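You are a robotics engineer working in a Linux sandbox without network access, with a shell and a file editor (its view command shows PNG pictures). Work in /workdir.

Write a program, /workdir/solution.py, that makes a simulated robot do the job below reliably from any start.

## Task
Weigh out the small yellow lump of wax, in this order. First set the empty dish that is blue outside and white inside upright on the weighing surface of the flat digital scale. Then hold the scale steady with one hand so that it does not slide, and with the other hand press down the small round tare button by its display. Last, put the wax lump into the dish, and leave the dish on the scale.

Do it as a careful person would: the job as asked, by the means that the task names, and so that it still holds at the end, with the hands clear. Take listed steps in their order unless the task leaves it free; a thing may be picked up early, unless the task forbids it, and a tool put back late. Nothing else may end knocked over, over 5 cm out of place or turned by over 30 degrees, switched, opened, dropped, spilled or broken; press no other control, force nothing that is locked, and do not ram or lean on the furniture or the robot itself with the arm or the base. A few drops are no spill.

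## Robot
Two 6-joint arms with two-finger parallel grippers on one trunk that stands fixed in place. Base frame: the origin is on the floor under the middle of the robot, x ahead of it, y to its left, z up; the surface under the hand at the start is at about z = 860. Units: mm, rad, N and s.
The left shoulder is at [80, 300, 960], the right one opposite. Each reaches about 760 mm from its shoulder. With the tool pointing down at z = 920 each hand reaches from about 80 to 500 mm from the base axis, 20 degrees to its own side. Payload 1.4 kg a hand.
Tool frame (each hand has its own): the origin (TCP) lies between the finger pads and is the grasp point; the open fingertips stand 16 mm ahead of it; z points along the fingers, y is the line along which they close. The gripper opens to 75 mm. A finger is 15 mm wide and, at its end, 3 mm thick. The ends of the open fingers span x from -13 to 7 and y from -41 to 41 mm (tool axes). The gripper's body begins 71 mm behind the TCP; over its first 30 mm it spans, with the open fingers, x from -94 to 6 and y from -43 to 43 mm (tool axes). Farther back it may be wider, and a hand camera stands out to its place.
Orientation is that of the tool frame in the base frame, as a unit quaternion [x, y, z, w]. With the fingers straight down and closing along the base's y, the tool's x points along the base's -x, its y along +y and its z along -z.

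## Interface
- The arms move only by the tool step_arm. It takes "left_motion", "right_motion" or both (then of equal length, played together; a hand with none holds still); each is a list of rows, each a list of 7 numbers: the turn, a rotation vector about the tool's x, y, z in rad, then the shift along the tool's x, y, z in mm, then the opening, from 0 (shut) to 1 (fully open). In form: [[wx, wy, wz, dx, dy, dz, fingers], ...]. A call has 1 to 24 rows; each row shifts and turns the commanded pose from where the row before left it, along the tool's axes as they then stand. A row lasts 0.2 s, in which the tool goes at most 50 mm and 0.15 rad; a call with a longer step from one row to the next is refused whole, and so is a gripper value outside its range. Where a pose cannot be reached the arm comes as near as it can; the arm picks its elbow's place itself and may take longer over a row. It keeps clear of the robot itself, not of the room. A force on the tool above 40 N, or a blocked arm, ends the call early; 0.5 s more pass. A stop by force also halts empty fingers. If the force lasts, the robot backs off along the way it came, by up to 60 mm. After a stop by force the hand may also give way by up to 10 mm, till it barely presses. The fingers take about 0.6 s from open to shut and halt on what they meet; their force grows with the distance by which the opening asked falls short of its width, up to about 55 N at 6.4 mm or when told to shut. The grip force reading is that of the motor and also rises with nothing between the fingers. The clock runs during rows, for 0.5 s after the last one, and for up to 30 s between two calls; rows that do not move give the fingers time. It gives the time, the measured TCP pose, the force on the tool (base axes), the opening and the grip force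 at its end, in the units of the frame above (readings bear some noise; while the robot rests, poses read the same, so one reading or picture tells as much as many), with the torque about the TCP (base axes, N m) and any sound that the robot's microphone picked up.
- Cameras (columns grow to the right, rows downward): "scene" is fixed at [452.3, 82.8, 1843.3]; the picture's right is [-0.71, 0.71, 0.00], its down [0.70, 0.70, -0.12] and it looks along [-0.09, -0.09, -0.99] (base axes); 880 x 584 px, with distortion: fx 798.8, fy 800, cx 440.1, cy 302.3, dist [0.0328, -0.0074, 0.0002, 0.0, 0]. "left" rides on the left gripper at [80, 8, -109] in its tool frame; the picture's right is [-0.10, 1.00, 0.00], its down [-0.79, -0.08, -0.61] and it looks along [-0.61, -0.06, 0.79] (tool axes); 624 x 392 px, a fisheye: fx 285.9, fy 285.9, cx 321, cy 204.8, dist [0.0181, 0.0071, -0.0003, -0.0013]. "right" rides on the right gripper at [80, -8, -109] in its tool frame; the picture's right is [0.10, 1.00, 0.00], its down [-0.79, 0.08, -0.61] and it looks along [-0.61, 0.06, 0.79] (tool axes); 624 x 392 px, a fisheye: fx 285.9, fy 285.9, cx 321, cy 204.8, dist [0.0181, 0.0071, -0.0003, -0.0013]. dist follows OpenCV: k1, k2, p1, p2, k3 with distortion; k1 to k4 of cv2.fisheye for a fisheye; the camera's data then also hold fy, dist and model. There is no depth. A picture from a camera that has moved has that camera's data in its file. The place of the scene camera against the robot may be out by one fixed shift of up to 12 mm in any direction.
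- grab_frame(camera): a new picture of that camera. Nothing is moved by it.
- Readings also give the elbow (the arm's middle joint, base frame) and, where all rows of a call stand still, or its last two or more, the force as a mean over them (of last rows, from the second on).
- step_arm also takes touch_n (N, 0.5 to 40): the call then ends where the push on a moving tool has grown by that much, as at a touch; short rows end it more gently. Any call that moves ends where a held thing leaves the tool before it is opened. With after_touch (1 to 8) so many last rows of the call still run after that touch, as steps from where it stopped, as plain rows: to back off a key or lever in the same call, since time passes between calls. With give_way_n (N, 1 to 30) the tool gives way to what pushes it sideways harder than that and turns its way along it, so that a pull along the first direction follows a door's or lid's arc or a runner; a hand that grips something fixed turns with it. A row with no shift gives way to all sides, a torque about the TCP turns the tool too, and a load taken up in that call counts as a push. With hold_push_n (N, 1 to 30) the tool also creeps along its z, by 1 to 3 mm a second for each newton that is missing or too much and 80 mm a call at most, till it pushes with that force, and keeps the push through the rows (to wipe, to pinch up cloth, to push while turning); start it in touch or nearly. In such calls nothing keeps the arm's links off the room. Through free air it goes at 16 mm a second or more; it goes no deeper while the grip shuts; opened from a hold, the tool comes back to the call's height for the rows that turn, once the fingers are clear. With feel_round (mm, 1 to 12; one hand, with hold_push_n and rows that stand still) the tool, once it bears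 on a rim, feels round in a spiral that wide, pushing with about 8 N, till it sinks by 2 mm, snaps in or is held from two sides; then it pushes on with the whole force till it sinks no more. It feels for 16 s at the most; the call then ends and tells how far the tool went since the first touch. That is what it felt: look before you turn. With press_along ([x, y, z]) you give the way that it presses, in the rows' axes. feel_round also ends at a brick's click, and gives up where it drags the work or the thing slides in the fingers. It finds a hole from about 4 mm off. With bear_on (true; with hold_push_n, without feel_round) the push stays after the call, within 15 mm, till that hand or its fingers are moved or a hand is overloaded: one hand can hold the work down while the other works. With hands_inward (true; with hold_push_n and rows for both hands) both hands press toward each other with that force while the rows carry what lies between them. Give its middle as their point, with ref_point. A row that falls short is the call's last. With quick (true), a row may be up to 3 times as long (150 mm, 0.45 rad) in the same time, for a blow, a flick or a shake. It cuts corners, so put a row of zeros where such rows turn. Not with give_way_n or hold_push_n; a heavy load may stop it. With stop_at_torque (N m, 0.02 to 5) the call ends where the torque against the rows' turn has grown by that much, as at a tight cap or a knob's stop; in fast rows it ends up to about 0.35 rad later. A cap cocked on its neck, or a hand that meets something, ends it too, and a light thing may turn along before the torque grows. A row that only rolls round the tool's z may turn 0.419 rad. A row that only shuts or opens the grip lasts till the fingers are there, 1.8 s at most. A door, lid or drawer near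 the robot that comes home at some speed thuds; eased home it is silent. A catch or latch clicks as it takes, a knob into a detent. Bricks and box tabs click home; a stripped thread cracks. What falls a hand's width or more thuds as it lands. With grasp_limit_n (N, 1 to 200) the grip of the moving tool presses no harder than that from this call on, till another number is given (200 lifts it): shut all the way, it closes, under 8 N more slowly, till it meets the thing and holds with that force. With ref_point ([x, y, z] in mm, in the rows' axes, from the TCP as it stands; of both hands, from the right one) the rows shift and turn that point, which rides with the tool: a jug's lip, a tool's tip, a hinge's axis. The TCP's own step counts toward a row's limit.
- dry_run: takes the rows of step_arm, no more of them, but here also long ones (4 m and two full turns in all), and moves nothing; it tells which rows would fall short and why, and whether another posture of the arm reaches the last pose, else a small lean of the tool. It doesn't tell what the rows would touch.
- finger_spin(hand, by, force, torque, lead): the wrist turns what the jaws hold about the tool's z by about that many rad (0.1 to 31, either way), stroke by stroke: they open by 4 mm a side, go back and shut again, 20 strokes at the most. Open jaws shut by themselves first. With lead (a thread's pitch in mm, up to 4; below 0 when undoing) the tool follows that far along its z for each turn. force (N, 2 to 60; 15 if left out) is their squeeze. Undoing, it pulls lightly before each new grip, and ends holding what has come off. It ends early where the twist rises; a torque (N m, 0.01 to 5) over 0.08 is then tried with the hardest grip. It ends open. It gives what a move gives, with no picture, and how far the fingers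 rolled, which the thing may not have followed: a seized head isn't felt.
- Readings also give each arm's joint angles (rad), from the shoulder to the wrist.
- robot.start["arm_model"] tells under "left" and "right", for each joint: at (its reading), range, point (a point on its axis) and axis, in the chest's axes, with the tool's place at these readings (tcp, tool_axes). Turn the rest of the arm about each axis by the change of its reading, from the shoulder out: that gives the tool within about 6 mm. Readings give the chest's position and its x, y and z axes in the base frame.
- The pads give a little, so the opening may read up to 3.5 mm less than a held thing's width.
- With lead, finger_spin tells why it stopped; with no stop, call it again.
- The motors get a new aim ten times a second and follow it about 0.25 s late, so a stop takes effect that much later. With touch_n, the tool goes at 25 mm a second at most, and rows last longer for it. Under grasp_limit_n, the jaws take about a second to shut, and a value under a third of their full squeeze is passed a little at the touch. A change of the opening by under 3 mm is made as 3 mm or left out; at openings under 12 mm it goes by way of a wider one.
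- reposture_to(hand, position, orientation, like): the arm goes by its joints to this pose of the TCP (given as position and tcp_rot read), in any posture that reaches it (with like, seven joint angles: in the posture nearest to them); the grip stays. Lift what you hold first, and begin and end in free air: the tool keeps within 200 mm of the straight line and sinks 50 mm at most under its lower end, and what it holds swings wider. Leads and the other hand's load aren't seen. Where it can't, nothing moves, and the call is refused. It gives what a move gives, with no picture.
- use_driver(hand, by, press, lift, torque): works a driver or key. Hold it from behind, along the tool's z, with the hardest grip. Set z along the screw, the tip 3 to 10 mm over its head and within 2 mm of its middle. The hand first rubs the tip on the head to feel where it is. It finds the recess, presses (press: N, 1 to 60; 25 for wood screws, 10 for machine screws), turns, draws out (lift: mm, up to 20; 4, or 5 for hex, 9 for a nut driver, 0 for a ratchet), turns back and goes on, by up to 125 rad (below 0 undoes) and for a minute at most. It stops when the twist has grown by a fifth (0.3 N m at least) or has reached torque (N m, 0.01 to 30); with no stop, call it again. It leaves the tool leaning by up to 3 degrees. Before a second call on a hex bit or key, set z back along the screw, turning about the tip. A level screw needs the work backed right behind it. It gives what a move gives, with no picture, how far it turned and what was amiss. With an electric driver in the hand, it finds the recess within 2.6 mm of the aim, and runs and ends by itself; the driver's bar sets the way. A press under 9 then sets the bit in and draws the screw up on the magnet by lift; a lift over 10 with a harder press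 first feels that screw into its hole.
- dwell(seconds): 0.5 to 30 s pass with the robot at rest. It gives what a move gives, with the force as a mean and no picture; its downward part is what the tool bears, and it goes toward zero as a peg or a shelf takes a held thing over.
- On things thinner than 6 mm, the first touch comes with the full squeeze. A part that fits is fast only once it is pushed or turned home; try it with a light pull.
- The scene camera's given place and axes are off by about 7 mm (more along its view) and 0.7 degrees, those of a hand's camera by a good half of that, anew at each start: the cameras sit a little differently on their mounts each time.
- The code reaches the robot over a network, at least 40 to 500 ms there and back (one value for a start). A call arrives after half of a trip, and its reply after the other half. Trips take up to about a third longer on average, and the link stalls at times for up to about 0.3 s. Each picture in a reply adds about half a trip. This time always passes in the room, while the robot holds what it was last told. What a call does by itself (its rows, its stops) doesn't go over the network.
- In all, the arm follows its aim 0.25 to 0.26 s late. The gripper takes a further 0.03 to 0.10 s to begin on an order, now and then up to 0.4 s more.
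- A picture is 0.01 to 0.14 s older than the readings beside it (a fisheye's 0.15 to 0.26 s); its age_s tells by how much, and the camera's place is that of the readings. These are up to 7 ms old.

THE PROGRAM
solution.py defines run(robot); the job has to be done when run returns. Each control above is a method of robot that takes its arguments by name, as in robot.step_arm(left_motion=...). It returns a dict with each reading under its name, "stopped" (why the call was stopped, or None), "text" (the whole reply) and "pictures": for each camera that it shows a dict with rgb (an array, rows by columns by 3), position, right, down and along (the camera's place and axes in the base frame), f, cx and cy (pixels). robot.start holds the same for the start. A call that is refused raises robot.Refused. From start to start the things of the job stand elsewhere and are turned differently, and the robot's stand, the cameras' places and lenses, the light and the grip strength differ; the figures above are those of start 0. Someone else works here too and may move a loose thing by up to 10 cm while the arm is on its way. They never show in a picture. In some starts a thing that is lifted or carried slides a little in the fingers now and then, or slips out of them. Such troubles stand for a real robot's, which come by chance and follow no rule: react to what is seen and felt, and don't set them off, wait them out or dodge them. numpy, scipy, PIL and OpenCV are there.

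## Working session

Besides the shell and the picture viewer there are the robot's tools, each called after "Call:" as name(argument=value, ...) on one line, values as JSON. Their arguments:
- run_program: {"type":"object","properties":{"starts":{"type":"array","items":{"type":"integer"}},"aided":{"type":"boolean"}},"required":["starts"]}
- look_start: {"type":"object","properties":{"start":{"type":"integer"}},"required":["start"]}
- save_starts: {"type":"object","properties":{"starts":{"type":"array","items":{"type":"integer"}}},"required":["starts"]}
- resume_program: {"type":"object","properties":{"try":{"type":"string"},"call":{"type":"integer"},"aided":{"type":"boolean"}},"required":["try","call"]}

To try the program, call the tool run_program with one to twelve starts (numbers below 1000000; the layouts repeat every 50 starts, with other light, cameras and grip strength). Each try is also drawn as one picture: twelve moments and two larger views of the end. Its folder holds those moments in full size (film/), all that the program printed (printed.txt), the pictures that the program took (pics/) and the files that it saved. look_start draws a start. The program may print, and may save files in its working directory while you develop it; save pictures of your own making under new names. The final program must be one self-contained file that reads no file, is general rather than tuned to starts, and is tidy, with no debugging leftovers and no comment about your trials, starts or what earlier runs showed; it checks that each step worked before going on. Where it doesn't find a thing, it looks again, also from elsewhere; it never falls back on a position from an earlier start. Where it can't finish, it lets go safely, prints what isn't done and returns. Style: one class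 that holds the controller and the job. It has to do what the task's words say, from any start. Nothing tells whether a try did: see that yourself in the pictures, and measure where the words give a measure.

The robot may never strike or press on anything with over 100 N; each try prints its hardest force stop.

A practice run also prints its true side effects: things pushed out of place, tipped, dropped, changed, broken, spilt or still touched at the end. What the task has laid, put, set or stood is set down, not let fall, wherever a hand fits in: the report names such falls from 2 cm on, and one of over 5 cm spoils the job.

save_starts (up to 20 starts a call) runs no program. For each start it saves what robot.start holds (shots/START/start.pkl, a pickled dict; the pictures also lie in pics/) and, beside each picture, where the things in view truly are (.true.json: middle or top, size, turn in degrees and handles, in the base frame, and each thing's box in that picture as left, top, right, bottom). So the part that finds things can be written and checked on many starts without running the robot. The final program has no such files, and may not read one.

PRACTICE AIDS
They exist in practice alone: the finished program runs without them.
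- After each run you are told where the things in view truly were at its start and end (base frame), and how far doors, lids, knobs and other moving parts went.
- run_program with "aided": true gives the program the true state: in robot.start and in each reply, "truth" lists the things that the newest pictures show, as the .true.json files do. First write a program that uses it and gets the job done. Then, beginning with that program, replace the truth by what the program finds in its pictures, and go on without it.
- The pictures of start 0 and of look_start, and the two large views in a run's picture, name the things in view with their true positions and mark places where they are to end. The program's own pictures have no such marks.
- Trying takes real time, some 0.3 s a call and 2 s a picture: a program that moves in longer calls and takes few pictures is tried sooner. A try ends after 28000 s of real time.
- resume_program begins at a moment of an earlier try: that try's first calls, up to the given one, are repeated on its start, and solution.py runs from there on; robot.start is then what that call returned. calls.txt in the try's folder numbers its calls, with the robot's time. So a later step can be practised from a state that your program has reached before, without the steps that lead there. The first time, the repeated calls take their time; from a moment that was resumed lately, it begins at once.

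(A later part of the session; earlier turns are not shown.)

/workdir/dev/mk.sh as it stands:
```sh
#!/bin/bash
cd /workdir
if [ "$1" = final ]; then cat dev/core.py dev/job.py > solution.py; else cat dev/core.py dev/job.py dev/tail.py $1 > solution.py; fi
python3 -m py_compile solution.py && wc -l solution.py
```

```bash
cd /workdir; awk 'length>120' solution.py | wc -l; python3 -m pyflakes solution.py 2>&1 | head; cat dev/tail.py; cat dev/tr.sh; cat dev/track.py | head -50; ls runs | tail -20; dev/mk.sh
```

```text
0
python3.13: No module named pyflakes


# ======== development wrapper ========
import pickle as _pickle, time as _time, traceback as _tb
_LOG = []
_F = open('trace.txt', 'w')
np.set_printoptions(precision=1, suppress=True, linewidth=220)
def _w(*a):
    print(*a, file=_F); _F.flush()
class _Spy:
    def __init__(s, robot):
        s.r = robot; s.start = robot.start; s.Refused = robot.Refused; s.n = 0; s.last = robot.start
        if 'left' not in robot.start['pictures']:
            r = robot.step_arm(left_motion=[[0] * 6 + [1]] * 4, right_motion=[[0] * 6 + [1]] * 4)
            s.start = s.last = {**robot.start, **r, 'pictures': {h: robot.grab_frame(camera=h)['pictures'][h] for h in HANDS}}
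    def step_arm(s, **kw):
        s.n += 1
        r = s.last = s.r.step_arm(**kw)
        h = 'left' if 'left_motion' in kw else 'right'
        extra = [l for l in r['text'].split('\n') if l.split(':')[0] not in r or 'sound' in l]
        _w('      #%d t%.1f' % (s.n, r['time_s']), h[0], len(kw[h + '_motion']), {k: v for k, v in kw.items() if 'motion' not in k and k != 'press_along'} or '',
           np.array(r[h + '_position']), 'F', np.array(r[h + '_force']), 'g', r[h + '_finger_gap'], r[h + '_finger_force'], r['stopped'] or '', extra or '')
        _LOG.append(('step', s.n, kw, {k: v for k, v in r.items() if k != 'pictures'}))
        return r
    def grab_frame(s, camera):
        s.n += 1
        r = s.r.grab_frame(camera=camera)
        T = {t['name']: t for t in r.get('truth', [])}
        _w('      #%d look' % s.n, camera, [(k[-6:], T[k].get('centre'), T[k].get('tilt', T[k].get('now'))) for k in ('weighing dish', 'wax lump', 'pigment scale', 'pigment scale tare button') if k in T] or '')
        _LOG.append(('look', s.n, camera, {k: v for k, v in s.last.items() if k not in ('pictures', 'arm_model')}, r.get('truth')))
        return r
    def dwell(s, **k):
        s.n += 1; return s.r.dwell(**k)
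    def __getattr__(s, k): return getattr(s.r, k)
def _short(v):
    if isinstance(v, SimpleNamespace):
        if hasattr(v, 'rgb'): return 'view'
        if hasattr(v, 'edges'): return 'SCALE' if v is SCALE else 'DISH'
        return '<' + ' '.join(f'{k}={_short(x)}' for k, x in vars(v).items() if k in ('at', 'yaw', 'mark', 'share', 'tcp', 'cost', 'axes', 'in_dish')) + '>'
    if isinstance(v, np.ndarray) and v.shape == (3, 3):
        return 'R(slant %.0f hd %.0f x%s)' % (np.degrees(np.arccos(min(1, -v[2, 2]))), np.degrees(np.arctan2(v[1, 2], v[0, 2])), v[:, 0])
    if isinstance(v, (float, np.floating)): return '%.2f' % v
    if isinstance(v, (tuple, list)): return '(' + ','.join(map(_short, v)) + ')'
    return '' if callable(v) else str(v)
def _wrap(owner, name, pre=False):
    f = owner[name] if isinstance(owner, dict) else getattr(owner, name)
    def g(*a, **k):
        shown = [x for x in a if not isinstance(x, Weigher)]
        if pre: _w(('    ' if name == 'move' else '') + name, *map(_short, shown), k or '')
        out = f(*a, **k)
        if not pre: _w('  ' + name, _short(shown[1]) if name == 'fit' else '', '->', _short(out))
        if name in ('fit', 'find_wax'): _draw(name, a, out)
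        return out
    if isinstance(owner, dict): owner[name] = g
    else: setattr(owner, name, g)
def _draw(name, a, out):
    v = a[0]
    if out is None: return
    if name == 'fit':
        uv = out.pixels(a[1].edges((v.at - out.at) @ turn(out.yaw * UP)).points)
        if v.tip is not None: _w('      tip in thing', (v.tip - out.at) @ turn(out.yaw * UP))
    else: uv = project(v, out.at[None])
    _LOG.append(('fit', _SPY[0].n, uv, getattr(out, 'share', 1)))
_SPY = []
for _n in ('fit', 'find_wax', 'text_width', 'camera_shift', 'has_dish_colours'): _wrap(globals(), _n)
for _n in ('rim_posture', 'pinch_posture', 'two_hand_postures'): _wrap(Weigher, _n)
for _n in ('move', 'place_dish', 'tare', 'place_wax', 'survey', 'withdraw', 'set_down', 'bear_down'): _wrap(Weigher, _n, True)
def run(robot):
    _SPY.append(_Spy(robot))
    try:
        Weigher(_SPY[0]).run()
    except Exception:
        print(_tb.format_exc()[-900:])
    _pickle.dump(_LOG, open('log.pkl', 'wb'))
#!/bin/bash
grep -v '    move\|fit SC\|tip in\|has_dish\|text_w\|rim_post\|pinch_post\|camera_sh\|fit DISH.*share=0\.[0-5]' runs/$1*/trace.txt | sed 's/, (. scale.*//; s/the commanded pose.*//; s/^ *//' | cut -c1-150
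import sys,re,glob,ast
for pre in sys.argv[1:]:
  for run in sorted(glob.glob('runs/'+pre+'*')):
    print(run);last={};out=[]
    for l in open(run+'/trace.txt'):
        if re.match(r'(place_|tare|set_down)',l): out.append('\n  '+l.split()[0] if l[0]!='s' else 'set')
        m=re.match(r'\s+#(\d+) look (\w+) (\[.*\])',l)
        if m:
            for k,c,t in ast.literal_eval(m[3]):
                if k=='button': continue
                if k in last and max(abs(a-b) for a,b in zip(c,last[k]))>2: out.append('#%s %s%s%s'%(m[1],k.split()[-1],tuple(int(a) for a in c),' t%d'%t if t else ''))
                if k not in last or max(abs(a-b) for a,b in zip(c,last[k]))>2: last[k]=c
        m=re.match(r'\s+#(\d+) .*stopped in(.{45})',l)
        if m: out.append('#%s STOP%s'%(m[1],m[2][20:]))
        m=re.match(r"\s+#(\d+) .*grasp_limit_n.* g ([\d.]+)",l)
        if m and float(m[2])>0: out.append('#%s gap%s'%(m[1],m[2]))
    print(' '.join(out)[1:])
028_start20
028_start27
029_start0
029_start1
029_start17
029_start27
030_start0
030_start20
031_start69
032_start69
033_start0
033_start1
033_start23
033_start25
033_start3
033_start9
034_start3
035_start23
036_start9
037_start69
1082 solution.py
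```

Call:
run_program(starts=[72,69,58,77,78,79], aided=true)

```text
start 72: the program ran to its end; ended at 210 s after 92 calls; force stops 0; side effects: none; picture: runs/038_start72/film.png
truly, at the start (base frame, mm): weighing dish middle [447.0, 190.0, 875.0], turned -105.0 degrees; pigment scale pan top [473.0, -116.0, 878.0], turned -52.0 degrees; pigment scale middle [459.0, -127.0, 869.0], turned -52.0 degrees; pigment scale tare button middle [425.0, -223.0, 879.0], slid to -0.0 (shut 0.0, open 2.0); wax lump middle [500.0, -407.0, 865.0], turned 118.0 degrees; white tissue middle [697.0, -274.0, 861.0], its own corners [[668.0, -200.0, 861.0], [627.0, -312.0, 860.0], [725.0, -348.0, 860.0], [766.0, -236.0, 862.0]], 100% lying open; lilac tissue middle [699.0, -253.0, 860.0], its own corners [[677.0, -176.0, 860.0], [626.0, -284.0, 860.0], [721.0, -329.0, 860.0], [772.0, -221.0, 860.0]], 100% lying open; granite grinding slab middle [715.0, 385.0, 870.0], turned -87.0 degrees; pigment spoon middle [700.0, 225.0, 867.0], turned 5.0 degrees; pencil middle [721.0, -192.0, 863.0], turned 157.0 degrees; porcelain muller middle [635.0, 560.0, 911.0], turned -90.0 degrees; red pigment jar middle [732.0, -133.0, 917.0], turned -90.0 degrees; birch painting panel middle [730.0, -520.0, 869.0], turned -94.0 degrees; red-stained jar lid middle [697.0, -37.0, 865.0], turned 90.0 degrees; navy jar lid middle [734.0, 81.0, 865.0], turned -90.0 degrees; ochre pigment jar middle [794.0, -178.0, 918.0], turned -90.0 degrees
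truly, at the end (base frame, mm): weighing dish middle [493.0, -118.0, 893.0], turned -134.0 degrees; pigment scale pan top [473.0, -116.0, 878.0], turned -52.0 degrees; pigment scale middle [459.0, -127.0, 869.0], turned -52.0 degrees; pigment scale tare button middle [426.0, -224.0, 879.0], slid to -0.0 (shut 0.0, open 2.0); wax lump middle [494.0, -117.0, 891.0], turned 121.0 degrees; mortar middle [486.0, 710.0, 905.0], turned -60.0 degrees; recipe card middle [430.0, -780.0, 860.0], its own corners [[388.0, -719.0, 860.0], [397.0, -846.0, 860.0], [472.0, -841.0, 860.0], [463.0, -714.0, 860.0]], 100% lying open; porcelain muller middle [635.0, 560.0, 911.0], turned -90.0 degrees; batch stamp middle [580.0, -720.0, 899.0], turned -90.0 degrees; birch painting panel middle [730.0, -520.0, 869.0], turned -94.0 degrees; granite grinding slab middle [715.0, 385.0, 870.0], turned -87.0 degrees
truly, parts that move: pigment scale tare button slides from 0 (shut) to 2 (open) mm: -0 at the start, -0 to 2 on the way, -0 at the end
The wax is weighed out.

start 69: the program ran to its end; ended at 186 s after 76 calls; force stops 0; side effects: none; picture: runs/038_start69/film.png
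truly, at the start (base frame, mm): weighing dish middle [417.0, 44.0, 875.0], turned 32.0 degrees; pigment scale pan top [459.0, -164.0, 878.0], turned -87.0 degrees; pigment scale middle [441.0, -165.0, 869.0], turned -87.0 degrees; pigment scale tare button middle [358.0, -224.0, 879.0], slid to -0.0 (shut 0.0, open 2.0); wax lump middle [583.0, -185.0, 865.0], turned -53.0 degrees; white tissue middle [697.0, -274.0, 861.0], its own corners [[668.0, -200.0, 861.0], [627.0, -312.0, 860.0], [725.0, -348.0, 860.0], [766.0, -236.0, 862.0]], 100% lying open; lilac tissue middle [699.0, -253.0, 860.0], its own corners [[677.0, -176.0, 860.0], [626.0, -284.0, 860.0], [721.0, -329.0, 860.0], [772.0, -221.0, 860.0]], 100% lying open; granite grinding slab middle [715.0, 385.0, 870.0], turned -87.0 degrees; pigment spoon middle [700.0, 225.0, 867.0], turned 5.0 degrees; pencil middle [721.0, -192.0, 863.0], turned 157.0 degrees; porcelain muller middle [635.0, 560.0, 911.0], turned -90.0 degrees; red pigment jar middle [732.0, -133.0, 917.0], turned -90.0 degrees; birch painting panel middle [730.0, -520.0, 869.0], turned -94.0 degrees; red-stained jar lid middle [697.0, -37.0, 865.0], turned 90.0 degrees; navy jar lid middle [734.0, 81.0, 865.0], turned -90.0 degrees; ochre pigment jar middle [794.0, -178.0, 918.0], turned -90.0 degrees
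truly, at the end (base frame, mm): weighing dish middle [460.0, -163.0, 893.0], turned 5.0 degrees; pigment scale pan top [459.0, -164.0, 878.0], turned -87.0 degrees; pigment scale middle [441.0, -165.0, 869.0], turned -87.0 degrees; pigment scale tare button middle [358.0, -224.0, 879.0], slid to -0.0 (shut 0.0, open 2.0); wax lump middle [440.0, -166.0, 891.0], turned -81.0 degrees; pestle middle [457.0, 729.0, 954.0], turned -34.0 degrees; mortar middle [486.0, 710.0, 905.0], turned -60.0 degrees; recipe card middle [430.0, -780.0, 860.0], its own corners [[388.0, -719.0, 860.0], [397.0, -846.0, 860.0], [472.0, -841.0, 860.0], [463.0, -714.0, 860.0]], 100% lying open; porcelain muller middle [635.0, 560.0, 911.0], turned -90.0 degrees; batch stamp middle [580.0, -720.0, 899.0], turned -90.0 degrees; birch painting panel middle [730.0, -520.0, 869.0], turned -94.0 degrees; granite grinding slab middle [715.0, 385.0, 870.0], turned -87.0 degrees
truly, parts that move: pigment scale tare button slides from 0 (shut) to 2 (open) mm: -0 at the start, -0 to 2 on the way, -0 at the end
Trouble: the right hand was stopped (stopped in row 11 (right hand): the held thing left the tool; the commanded pose is now the measured one).
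The wax is weighed out.

start 58: the program ran to its end; ended at 262 s after 121 calls; force stops 0; side effects: none; picture: runs/038_start58/film.png
truly, at the start (base frame, mm): weighing dish middle [510.0, 272.0, 875.0], turned -105.0 degrees; pigment scale pan top [617.0, 9.0, 878.0], turned -95.0 degrees; pigment scale middle [599.0, 10.0, 869.0], turned -95.0 degrees; pigment scale tare button middle [509.0, -38.0, 879.0], slid to -0.0 (shut 0.0, open 2.0); wax lump middle [671.0, -196.0, 865.0], turned 53.0 degrees; pestle middle [557.0, 829.0, 954.0], turned -34.0 degrees; mortar middle [586.0, 810.0, 905.0], turned -60.0 degrees; recipe card middle [530.0, -680.0, 860.0], its own corners [[488.0, -619.0, 860.0], [497.0, -746.0, 860.0], [572.0, -741.0, 860.0], [563.0, -614.0, 860.0]], 100% lying open; white tissue middle [797.0, -174.0, 861.0], its own corners [[768.0, -100.0, 861.0], [727.0, -212.0, 860.0], [825.0, -248.0, 860.0], [866.0, -136.0, 862.0]], 100% lying open; batch stamp middle [680.0, -620.0, 899.0], turned -90.0 degrees; lilac tissue middle [799.0, -153.0, 860.0], its own corners [[777.0, -76.0, 860.0], [726.0, -184.0, 860.0], [821.0, -229.0, 860.0], [872.0, -121.0, 860.0]], 100% lying open; porcelain muller middle [735.0, 660.0, 911.0], turned -90.0 degrees; birch painting panel middle [830.0, -420.0, 869.0], turned -94.0 degrees
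truly, at the end (base frame, mm): weighing dish middle [629.0, 2.0, 893.0], turned -121.0 degrees; pigment scale pan top [617.0, 8.0, 878.0], turned -95.0 degrees; pigment scale middle [599.0, 10.0, 869.0], turned -95.0 degrees; pigment scale tare button middle [509.0, -38.0, 879.0], slid to -0.0 (shut 0.0, open 2.0); wax lump middle [629.0, 2.0, 891.0], turned 38.0 degrees; recipe card middle [530.0, -680.0, 860.0], its own corners [[488.0, -619.0, 860.0], [497.0, -746.0, 860.0], [572.0, -741.0, 860.0], [563.0, -614.0, 860.0]], 100% lying open; batch stamp middle [680.0, -620.0, 899.0], turned -90.0 degrees; ink pad middle [580.0, -850.0, 868.0], turned -90.0 degrees
truly, parts that move: pigment scale tare button slides from 0 (shut) to 2 (open) mm: -0 at the start, -0 to 2 on the way, -0 at the end
Trouble: the right hand was stopped (stopped in row 6 (right hand): the held thing left the tool; the commanded pose is now the measured one).
The wax is weighed out.

start 77: the program ran to its end; ended at 207 s after 85 calls; force stops 0; side effects: none; picture: runs/038_start77/film.png
truly, at the start (base frame, mm): weighing dish middle [464.0, 79.0, 875.0], turned -33.0 degrees; pigment scale pan top [543.0, -100.0, 878.0], turned -90.0 degrees; pigment scale middle [525.0, -100.0, 869.0], turned -90.0 degrees; pigment scale tare button middle [439.0, -155.0, 879.0], slid to -0.0 (shut 0.0, open 2.0); wax lump middle [571.0, -383.0, 865.0], turned 2.0 degrees; white tissue middle [747.0, -274.0, 861.0], its own corners [[718.0, -200.0, 861.0], [677.0, -312.0, 860.0], [775.0, -348.0, 860.0], [816.0, -236.0, 862.0]], 100% lying open; lilac tissue middle [749.0, -253.0, 860.0], its own corners [[727.0, -176.0, 860.0], [676.0, -284.0, 860.0], [771.0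, -329.0, 860.0], [822.0, -221.0, 860.0]], 100% lying open; granite grinding slab middle [765.0, 385.0, 870.0], turned -87.0 degrees; pigment spoon middle [750.0, 225.0, 867.0], turned 5.0 degrees; porcelain muller middle [685.0, 560.0, 911.0], turned -90.0 degrees; pencil middle [771.0, -192.0, 863.0], turned 157.0 degrees; red pigment jar middle [782.0, -133.0, 917.0], turned -90.0 degrees; mortar middle [536.0, 710.0, 905.0], turned -60.0 degrees; red-stained jar lid middle [747.0, -37.0, 865.0], turned 90.0 degrees; birch painting panel middle [780.0, -520.0, 869.0], turned -94.0 degrees; navy jar lid middle [784.0, 81.0, 865.0], turned -90.0 degrees
truly, at the end (base frame, mm): weighing dish middle [544.0, -92.0, 893.0], turned -55.0 degrees; pigment scale pan top [543.0, -100.0, 878.0], turned -90.0 degrees; pigment scale middle [525.0, -100.0, 869.0], turned -90.0 degrees; pigment scale tare button middle [439.0, -155.0, 879.0], slid to -0.0 (shut 0.0, open 2.0); wax lump middle [547.0, -90.0, 891.0], turned -53.0 degrees; pestle middle [507.0, 729.0, 954.0], turned -34.0 degrees; mortar middle [536.0, 710.0, 905.0], turned -60.0 degrees; porcelain muller middle [685.0, 560.0, 911.0], turned -90.0 degrees; batch stamp middle [630.0, -720.0, 899.0], turned -90.0 degrees
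truly, parts that move: pigment scale tare button slides from 0 (shut) to 2 (open) mm: -0 at the start, -0 to 2 on the way, -0 at the end
The wax is weighed out.

start 78: the program ran to its end; ended at 220 s after 83 calls; force stops 0; side effects: none; picture: runs/038_start78/film.png
truly, at the start (base frame, mm): weighing dish middle [550.0, 208.0, 875.0], turned 163.0 degrees; pigment scale pan top [634.0, -15.0, 878.0], turned -82.0 degrees; pigment scale middle [616.0, -18.0, 869.0], turned -82.0 degrees; pigment scale tare button middle [539.0, -85.0, 879.0], slid to -0.0 (shut 0.0, open 2.0); wax lump middle [509.0, -243.0, 865.0], turned 98.0 degrees
truly, at the end (base frame, mm): weighing dish middle [629.0, -11.0, 893.0], turned 136.0 degrees; pigment scale pan top [634.0, -16.0, 878.0], turned -82.0 degrees; pigment scale middle [616.0, -18.0, 869.0], turned -82.0 degrees; pigment scale tare button middle [539.0, -85.0, 879.0], slid to -0.0 (shut 0.0, open 2.0); wax lump middle [636.0, -3.0, 891.0], turned 25.0 degrees; recipe card middle [580.0, -730.0, 860.0], its own corners [[538.0, -669.0, 860.0], [547.0, -796.0, 860.0], [622.0, -791.0, 860.0], [613.0, -664.0, 860.0]], 100% lying open; mortar middle [636.0, 760.0, 905.0], turned -60.0 degrees
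truly, parts that move: pigment scale tare button slides from 0 (shut) to 2 (open) mm: -0 at the start, -0 to 2 on the way, -0 at the end
The wax is weighed out.

start 79: the program ran to its end; ended at 197 s after 90 calls; force stops 0; side effects: none; picture: runs/038_start79/film.png
truly, at the start (base frame, mm): weighing dish middle [558.0, 194.0, 875.0], turned 159.0 degrees; pigment scale pan top [534.0, -100.0, 878.0], turned -69.0 degrees; pigment scale middle [517.0, -107.0, 869.0], turned -69.0 degrees; pigment scale tare button middle [457.0, -189.0, 879.0], slid to -0.0 (shut 0.0, open 2.0); wax lump middle [613.0, -264.0, 865.0], turned 64.0 degrees; white tissue middle [747.0, -224.0, 861.0], its own corners [[718.0, -150.0, 861.0], [677.0, -262.0, 860.0], [775.0, -298.0, 860.0], [816.0, -186.0, 862.0]], 100% lying open; lilac tissue middle [749.0, -203.0, 860.0], its own corners [[727.0, -126.0, 860.0], [676.0, -234.0, 860.0], [771.0, -279.0, 860.0], [822.0, -171.0, 860.0]], 100% lying open; pigment spoon middle [750.0, 275.0, 867.0], turned 5.0 degrees; granite grinding slab middle [765.0, 435.0, 870.0], turned -87.0 degrees; pencil middle [771.0, -142.0, 863.0], turned 157.0 degrees; birch painting panel middle [780.0, -470.0, 869.0], turned -94.0 degrees; porcelain muller middle [685.0, 610.0, 911.0], turned -90.0 degrees; navy jar lid middle [784.0, 131.0, 865.0], turned -90.0 degrees; batch stamp middle [630.0, -670.0, 899.0], turned -90.0 degrees; recipe card middle [480.0, -730.0, 860.0], its own corners [[438.0, -669.0, 860.0], [447.0, -796.0, 860.0], [522.0, -791.0, 860.0], [513.0, -664.0, 860.0]], 100% lying open; red pigment jar middle [782.0, -83.0, 917.0], turned -90.0 degrees
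truly, at the end (base frame, mm): weighing dish middle [544.0, -114.0, 893.0], turned 121.0 degrees; pigment scale pan top [534.0, -101.0, 878.0], turned -69.0 degrees; pigment scale middle [517.0, -107.0, 869.0], turned -69.0 degrees; pigment scale tare button middle [457.0, -190.0, 879.0], slid to -0.0 (shut 0.0, open 2.0); wax lump middle [544.0, -116.0, 891.0], turned 84.0 degrees; recipe card middle [480.0, -730.0, 860.0], its own corners [[438.0, -669.0, 860.0], [447.0, -796.0, 860.0], [522.0, -791.0, 860.0], [513.0, -664.0, 860.0]], 100% lying open; mortar middle [536.0, 760.0, 905.0], turned -60.0 degrees; porcelain muller middle [685.0, 610.0, 911.0], turned -90.0 degrees; ink pad middle [530.0, -900.0, 868.0], turned -90.0 degrees
truly, parts that move: pigment scale tare button slides from 0 (shut) to 2 (open) mm: -0 at the start, -0 to 2 on the way, -0 at the end
The wax is weighed out.
```

```bash
cd /workdir; python3 dev/track.py 038; cat runs/038_start69/printed.txt; ls runs/038_start69
```

```text
runs/038_start58
  place_dish #15 gap3.8 #23 dish(624, 3, 916) t11 set #29 dish(627, 0, 893) 
  tare 
  place_wax #72 gap16.0 #79 STOP the held thing left the  #83 lump(665, -153, 865) t160 
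  place_wax #100 gap15.2 #111 lump(603, -2, 933) t162 #113 lump(618, -2, 926) t164 set #121 lump(629, 2, 891) t160
runs/038_start69
  place_dish #15 gap9.4 #21 dish(454, -164, 916) t8 set #27 dish(460, -163, 893) 
  tare 
  place_wax #62 gap16.3 #71 lump(456, -161, 934) t16 set #73 STOP: the held thing left the #76 lump(440, -166, 891)
runs/038_start72
  place_dish #15 gap3.9 #22 dish(484, -113, 911) t7 set #28 dish(489, -118, 893) 
  tare 
  place_wax #73 gap15.4 #83 lump(495, -136, 929) t5 #86 lump(489, -117, 931) t5 set #92 dish(493, -118, 893) #92 lump(494, -117, 891)
runs/038_start77
  place_dish #15 gap13.2 #21 dish(541, -97, 912) t5 set #27 dish(547, -95, 893) 
  tare 
  place_wax #66 gap16.5 #76 lump(552, -95, 929) t38 set #85 dish(544, -92, 893) #85 lump(547, -90, 891)
runs/038_start78
  place_dish #15 gap11.5 #22 dish(624, -10, 911) t3 set #28 dish(630, -14, 893) 
  tare 
  place_wax #65 gap15.1 #75 lump(631, -9, 931) t48 set #83 dish(629, -11, 893) #83 lump(636, -3, 891)
runs/038_start79
  place_dish #15 gap12.5 #21 dish(544, -91, 908) t6 #23 dish(534, -104, 900) t6 set #29 dish(542, -110, 893) 
  tare 
  place_wax #71 gap16.8 #81 lump(528, -107, 934) t7 #83 lump(542, -109, 926) t6 set #90 dish(544, -114, 893) #90 lump(544, -116, 891)
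Trouble: the right hand was stopped (stopped in row 11 (right hand): the held thing left the tool; the commanded pose is now the measured one).
The wax is weighed out.
calls.txt
film
film.png
log.pkl
pics
printed.txt
solution.py
trace.txt
```

View /workdir/runs/038_start69/film.png

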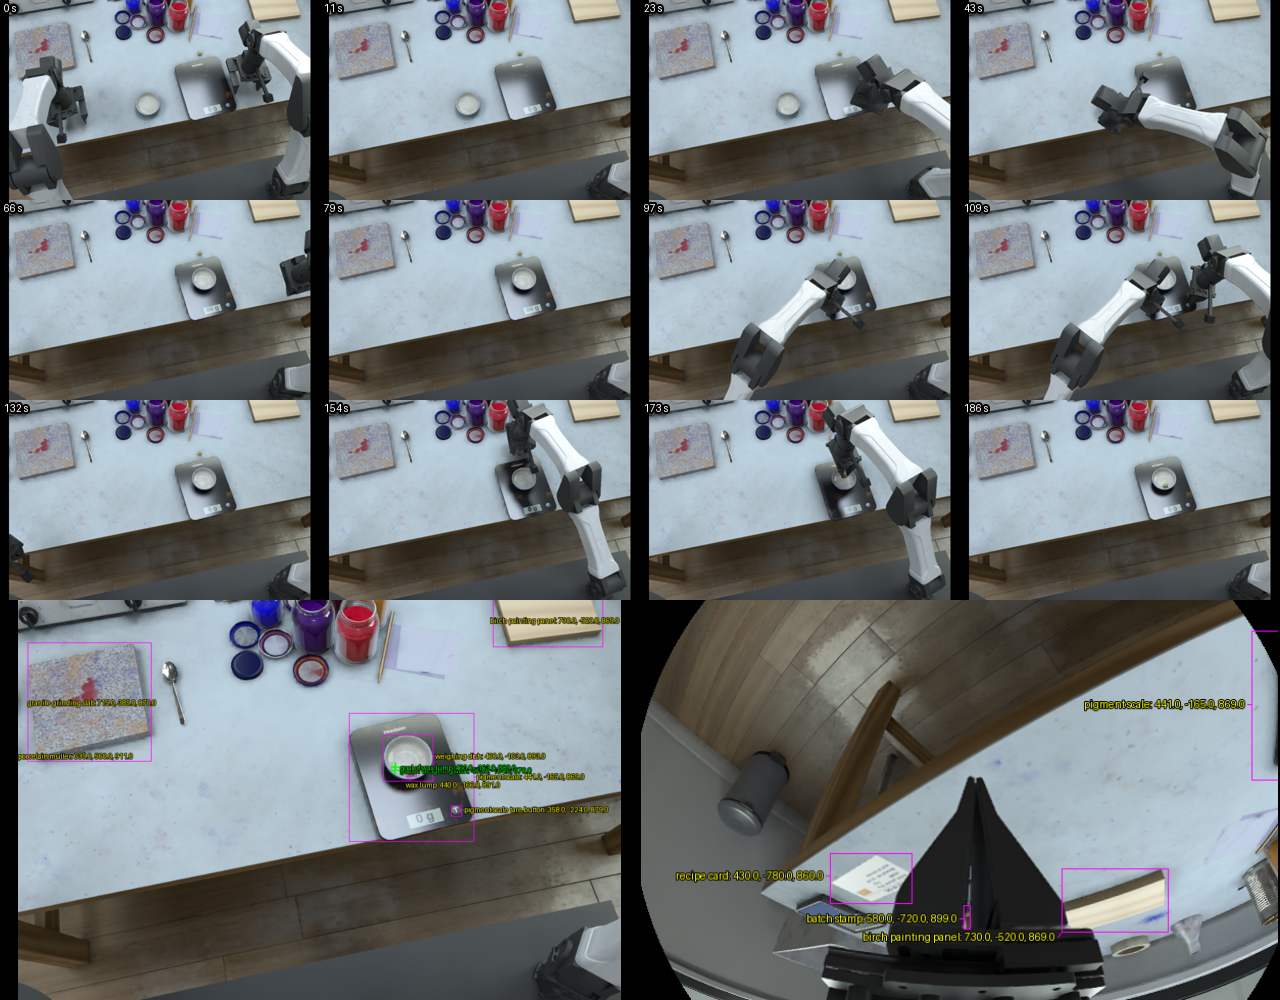

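```bash
cd /workdir; dev/tr.sh 038_start69 | grep -n -A22 '#60 ' | cut -c1-170; echo; dev/tr.sh 038_start58 | grep -A16 '#70 ' | cut -c1-170
```

```text
93:#60 t156.5 r 4  [ 584.8 -180.4  880.5] F [7.2 1.4 4.4] g 27.1 0.0  
94-#61 look right [('g dish', [460.0, -163.0, 893.0], 0), ('x lump', [583.0, -185.0, 865.0], 0)
95-find_wax  -> <at=[ 589.  -184.1  864.3] yaw=0.00>
96-#62 t159.2 r 4 {'grasp_limit_n': 8} [ 584.9 -180.8  880.5] F [0.  0.2 0.5] g 16.3 7.5  
97-#63 t160.8 r 4  [ 583.3 -179.3  881.9] F [-7.7 -1.7 -0.1] g 16.3 7.7  
98-#64 t162.2 r 3  [ 584.7 -180.7  895.3] F [-1.8 -0.3 -1. ] g 16.3 7.7  
99-#65 t163.8 r 4  [ 584.7 -180.7  895.4] F [-1.2 -0.3 -1.2] g 16.3 7.4  
100-#66 t165.3 r 4  [ 586.7 -181.2  914.3] F [ 0.3  0.2 -1.8] g 16.3 7.4  
101-#67 t167.5 r 6  [ 544.6 -174.1  917.8] F [6.3 1.3 1.6] g 16.3 7.4  
102-#68 t169.3 r 5  [ 541.5 -170.9  945.1] F [ 1.9 -0.4 -0.6] g 16.3 7.7  
103-#69 t171.2 r 6  [ 499.2 -165.6  942. ] F [8.8 1.  2. ] g 16.3 7.3  
104-#70 t173.2 r 6  [ 459.1 -157.4  946.6] F [-1.  -1.2 -1.2] g 16.3 7.3  
105-#71 look right [('g dish', [460.0, -163.0, 893.0], 0), ('x lump', [456.0, -161.0, 934.0], 16)
106-fit DISH -> <at=[ 460.6 -158.6  909.9] yaw=0.00 mark=0.74 share=0.96>
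107-#72 t176.2 r 5  [ 462.7 -157.6  918.2] F [ 0.7 -0.2  1.4] g 16.3 7.7  
108-set_down right 13 
109-bear_down right 1 13 
110-#73 t179.2 r 14 {'hold_push_n': 1} [ 462.6 -157.5  903.2] F [6.3 2.6 1.5] g 0.9 0.0 stopped in row 11 (right hand): the held thing left the tool; 
111-withdraw 
112-#74 t181.0 r 5  [ 461.1 -157.3  958.4] F [-0.2 -0.8 -2. ] g 0.9 0.0  
113-#75 t186.0 r 21  [ 298.7 -520.5  963.4] F [-1.7  2.  -1.5] g 0.9 0.0  
114-survey scale dish display wax 
115-#76 look scene [('g dish', [460.0, -163.0, 893.0], 0), ('x lump', [440.0, -166.0, 891.0], 0)

#70 t165.9 r 4  [ 666.6 -197.   871.9] F [-5.   0.5  2.1] g 27.0 0.1  
#71 look right [('g dish', [627.0, 0.0, 893.0], 0), ('x lump', [671.0, -196.0, 865.0], 0)
find_wax  -> <at=[ 673.8 -197.3  856.4] yaw=0.00>
#72 t168.6 r 4 {'grasp_limit_n': 8} [ 670.2 -196.2  872. ] F [0.6 0.7 2.4] g 16.0 6.4  
#73 t170.1 r 4  [ 668.7 -196.4  872.3] F [7.3 1.7 1.1] g 16.0 7.8  
#74 t171.7 r 4  [ 660.1 -198.2  873.3] F [ 2.   1.2 -1.7] g 16.0 6.7  
#75 t173.2 r 4  [ 666.7 -197.9  888. ] F [ 1.   0.5 -2.5] g 16.0 7.0  
#76 t174.6 r 4  [ 666.8 -197.8  888.1] F [ 0.3  0.  -1.4] g 16.0 7.4  
#77 t176.1 r 4  [ 668.4 -196.2  899.9] F [4.7 0.5 0.1] g 16.0 7.1  
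#78 t177.4 r 3  [ 671.5 -197.   910.9] F [-4.4 -1.4 -0.7] g 16.0 7.2  
#79 t179.4 r 8  [ 655.6 -154.   912.7] F [-12.6  -3.5  -2.6] g 0.0 0.1 stopped in row 6 (right hand): the held thing left the tool; 
withdraw 
#80 t181.1 r 5  [ 636.9 -160.7  943.7] F [-1.5 -0.2 -1.4] g 0.0 0.0  
#81 t186.5 r 24  [ 303.3 -519.5  965.7] F [-2.1  3.  -1.4] g 0.0 0.1  
#82 t187.5 r 2  [ 301.2 -521.8  965.6] F [-1.2  1.8 -1. ] g 0.0 0.1  
survey scale dish display wax 
#83 look scene [('g dish', [627.0, 0.0, 893.0], 0), ('x lump', [665.0, -153.0, 865.0], 160)
```

```bash
cd /workdir; dev/mk.sh final; md5sum solution.py; cp solution.py dev/final_v1.py; grep -n "truth\|open(\|pickle" solution.py
```

```text
1008 solution.py
8a642c16e2e66884a19534db619a310a  solution.py
```

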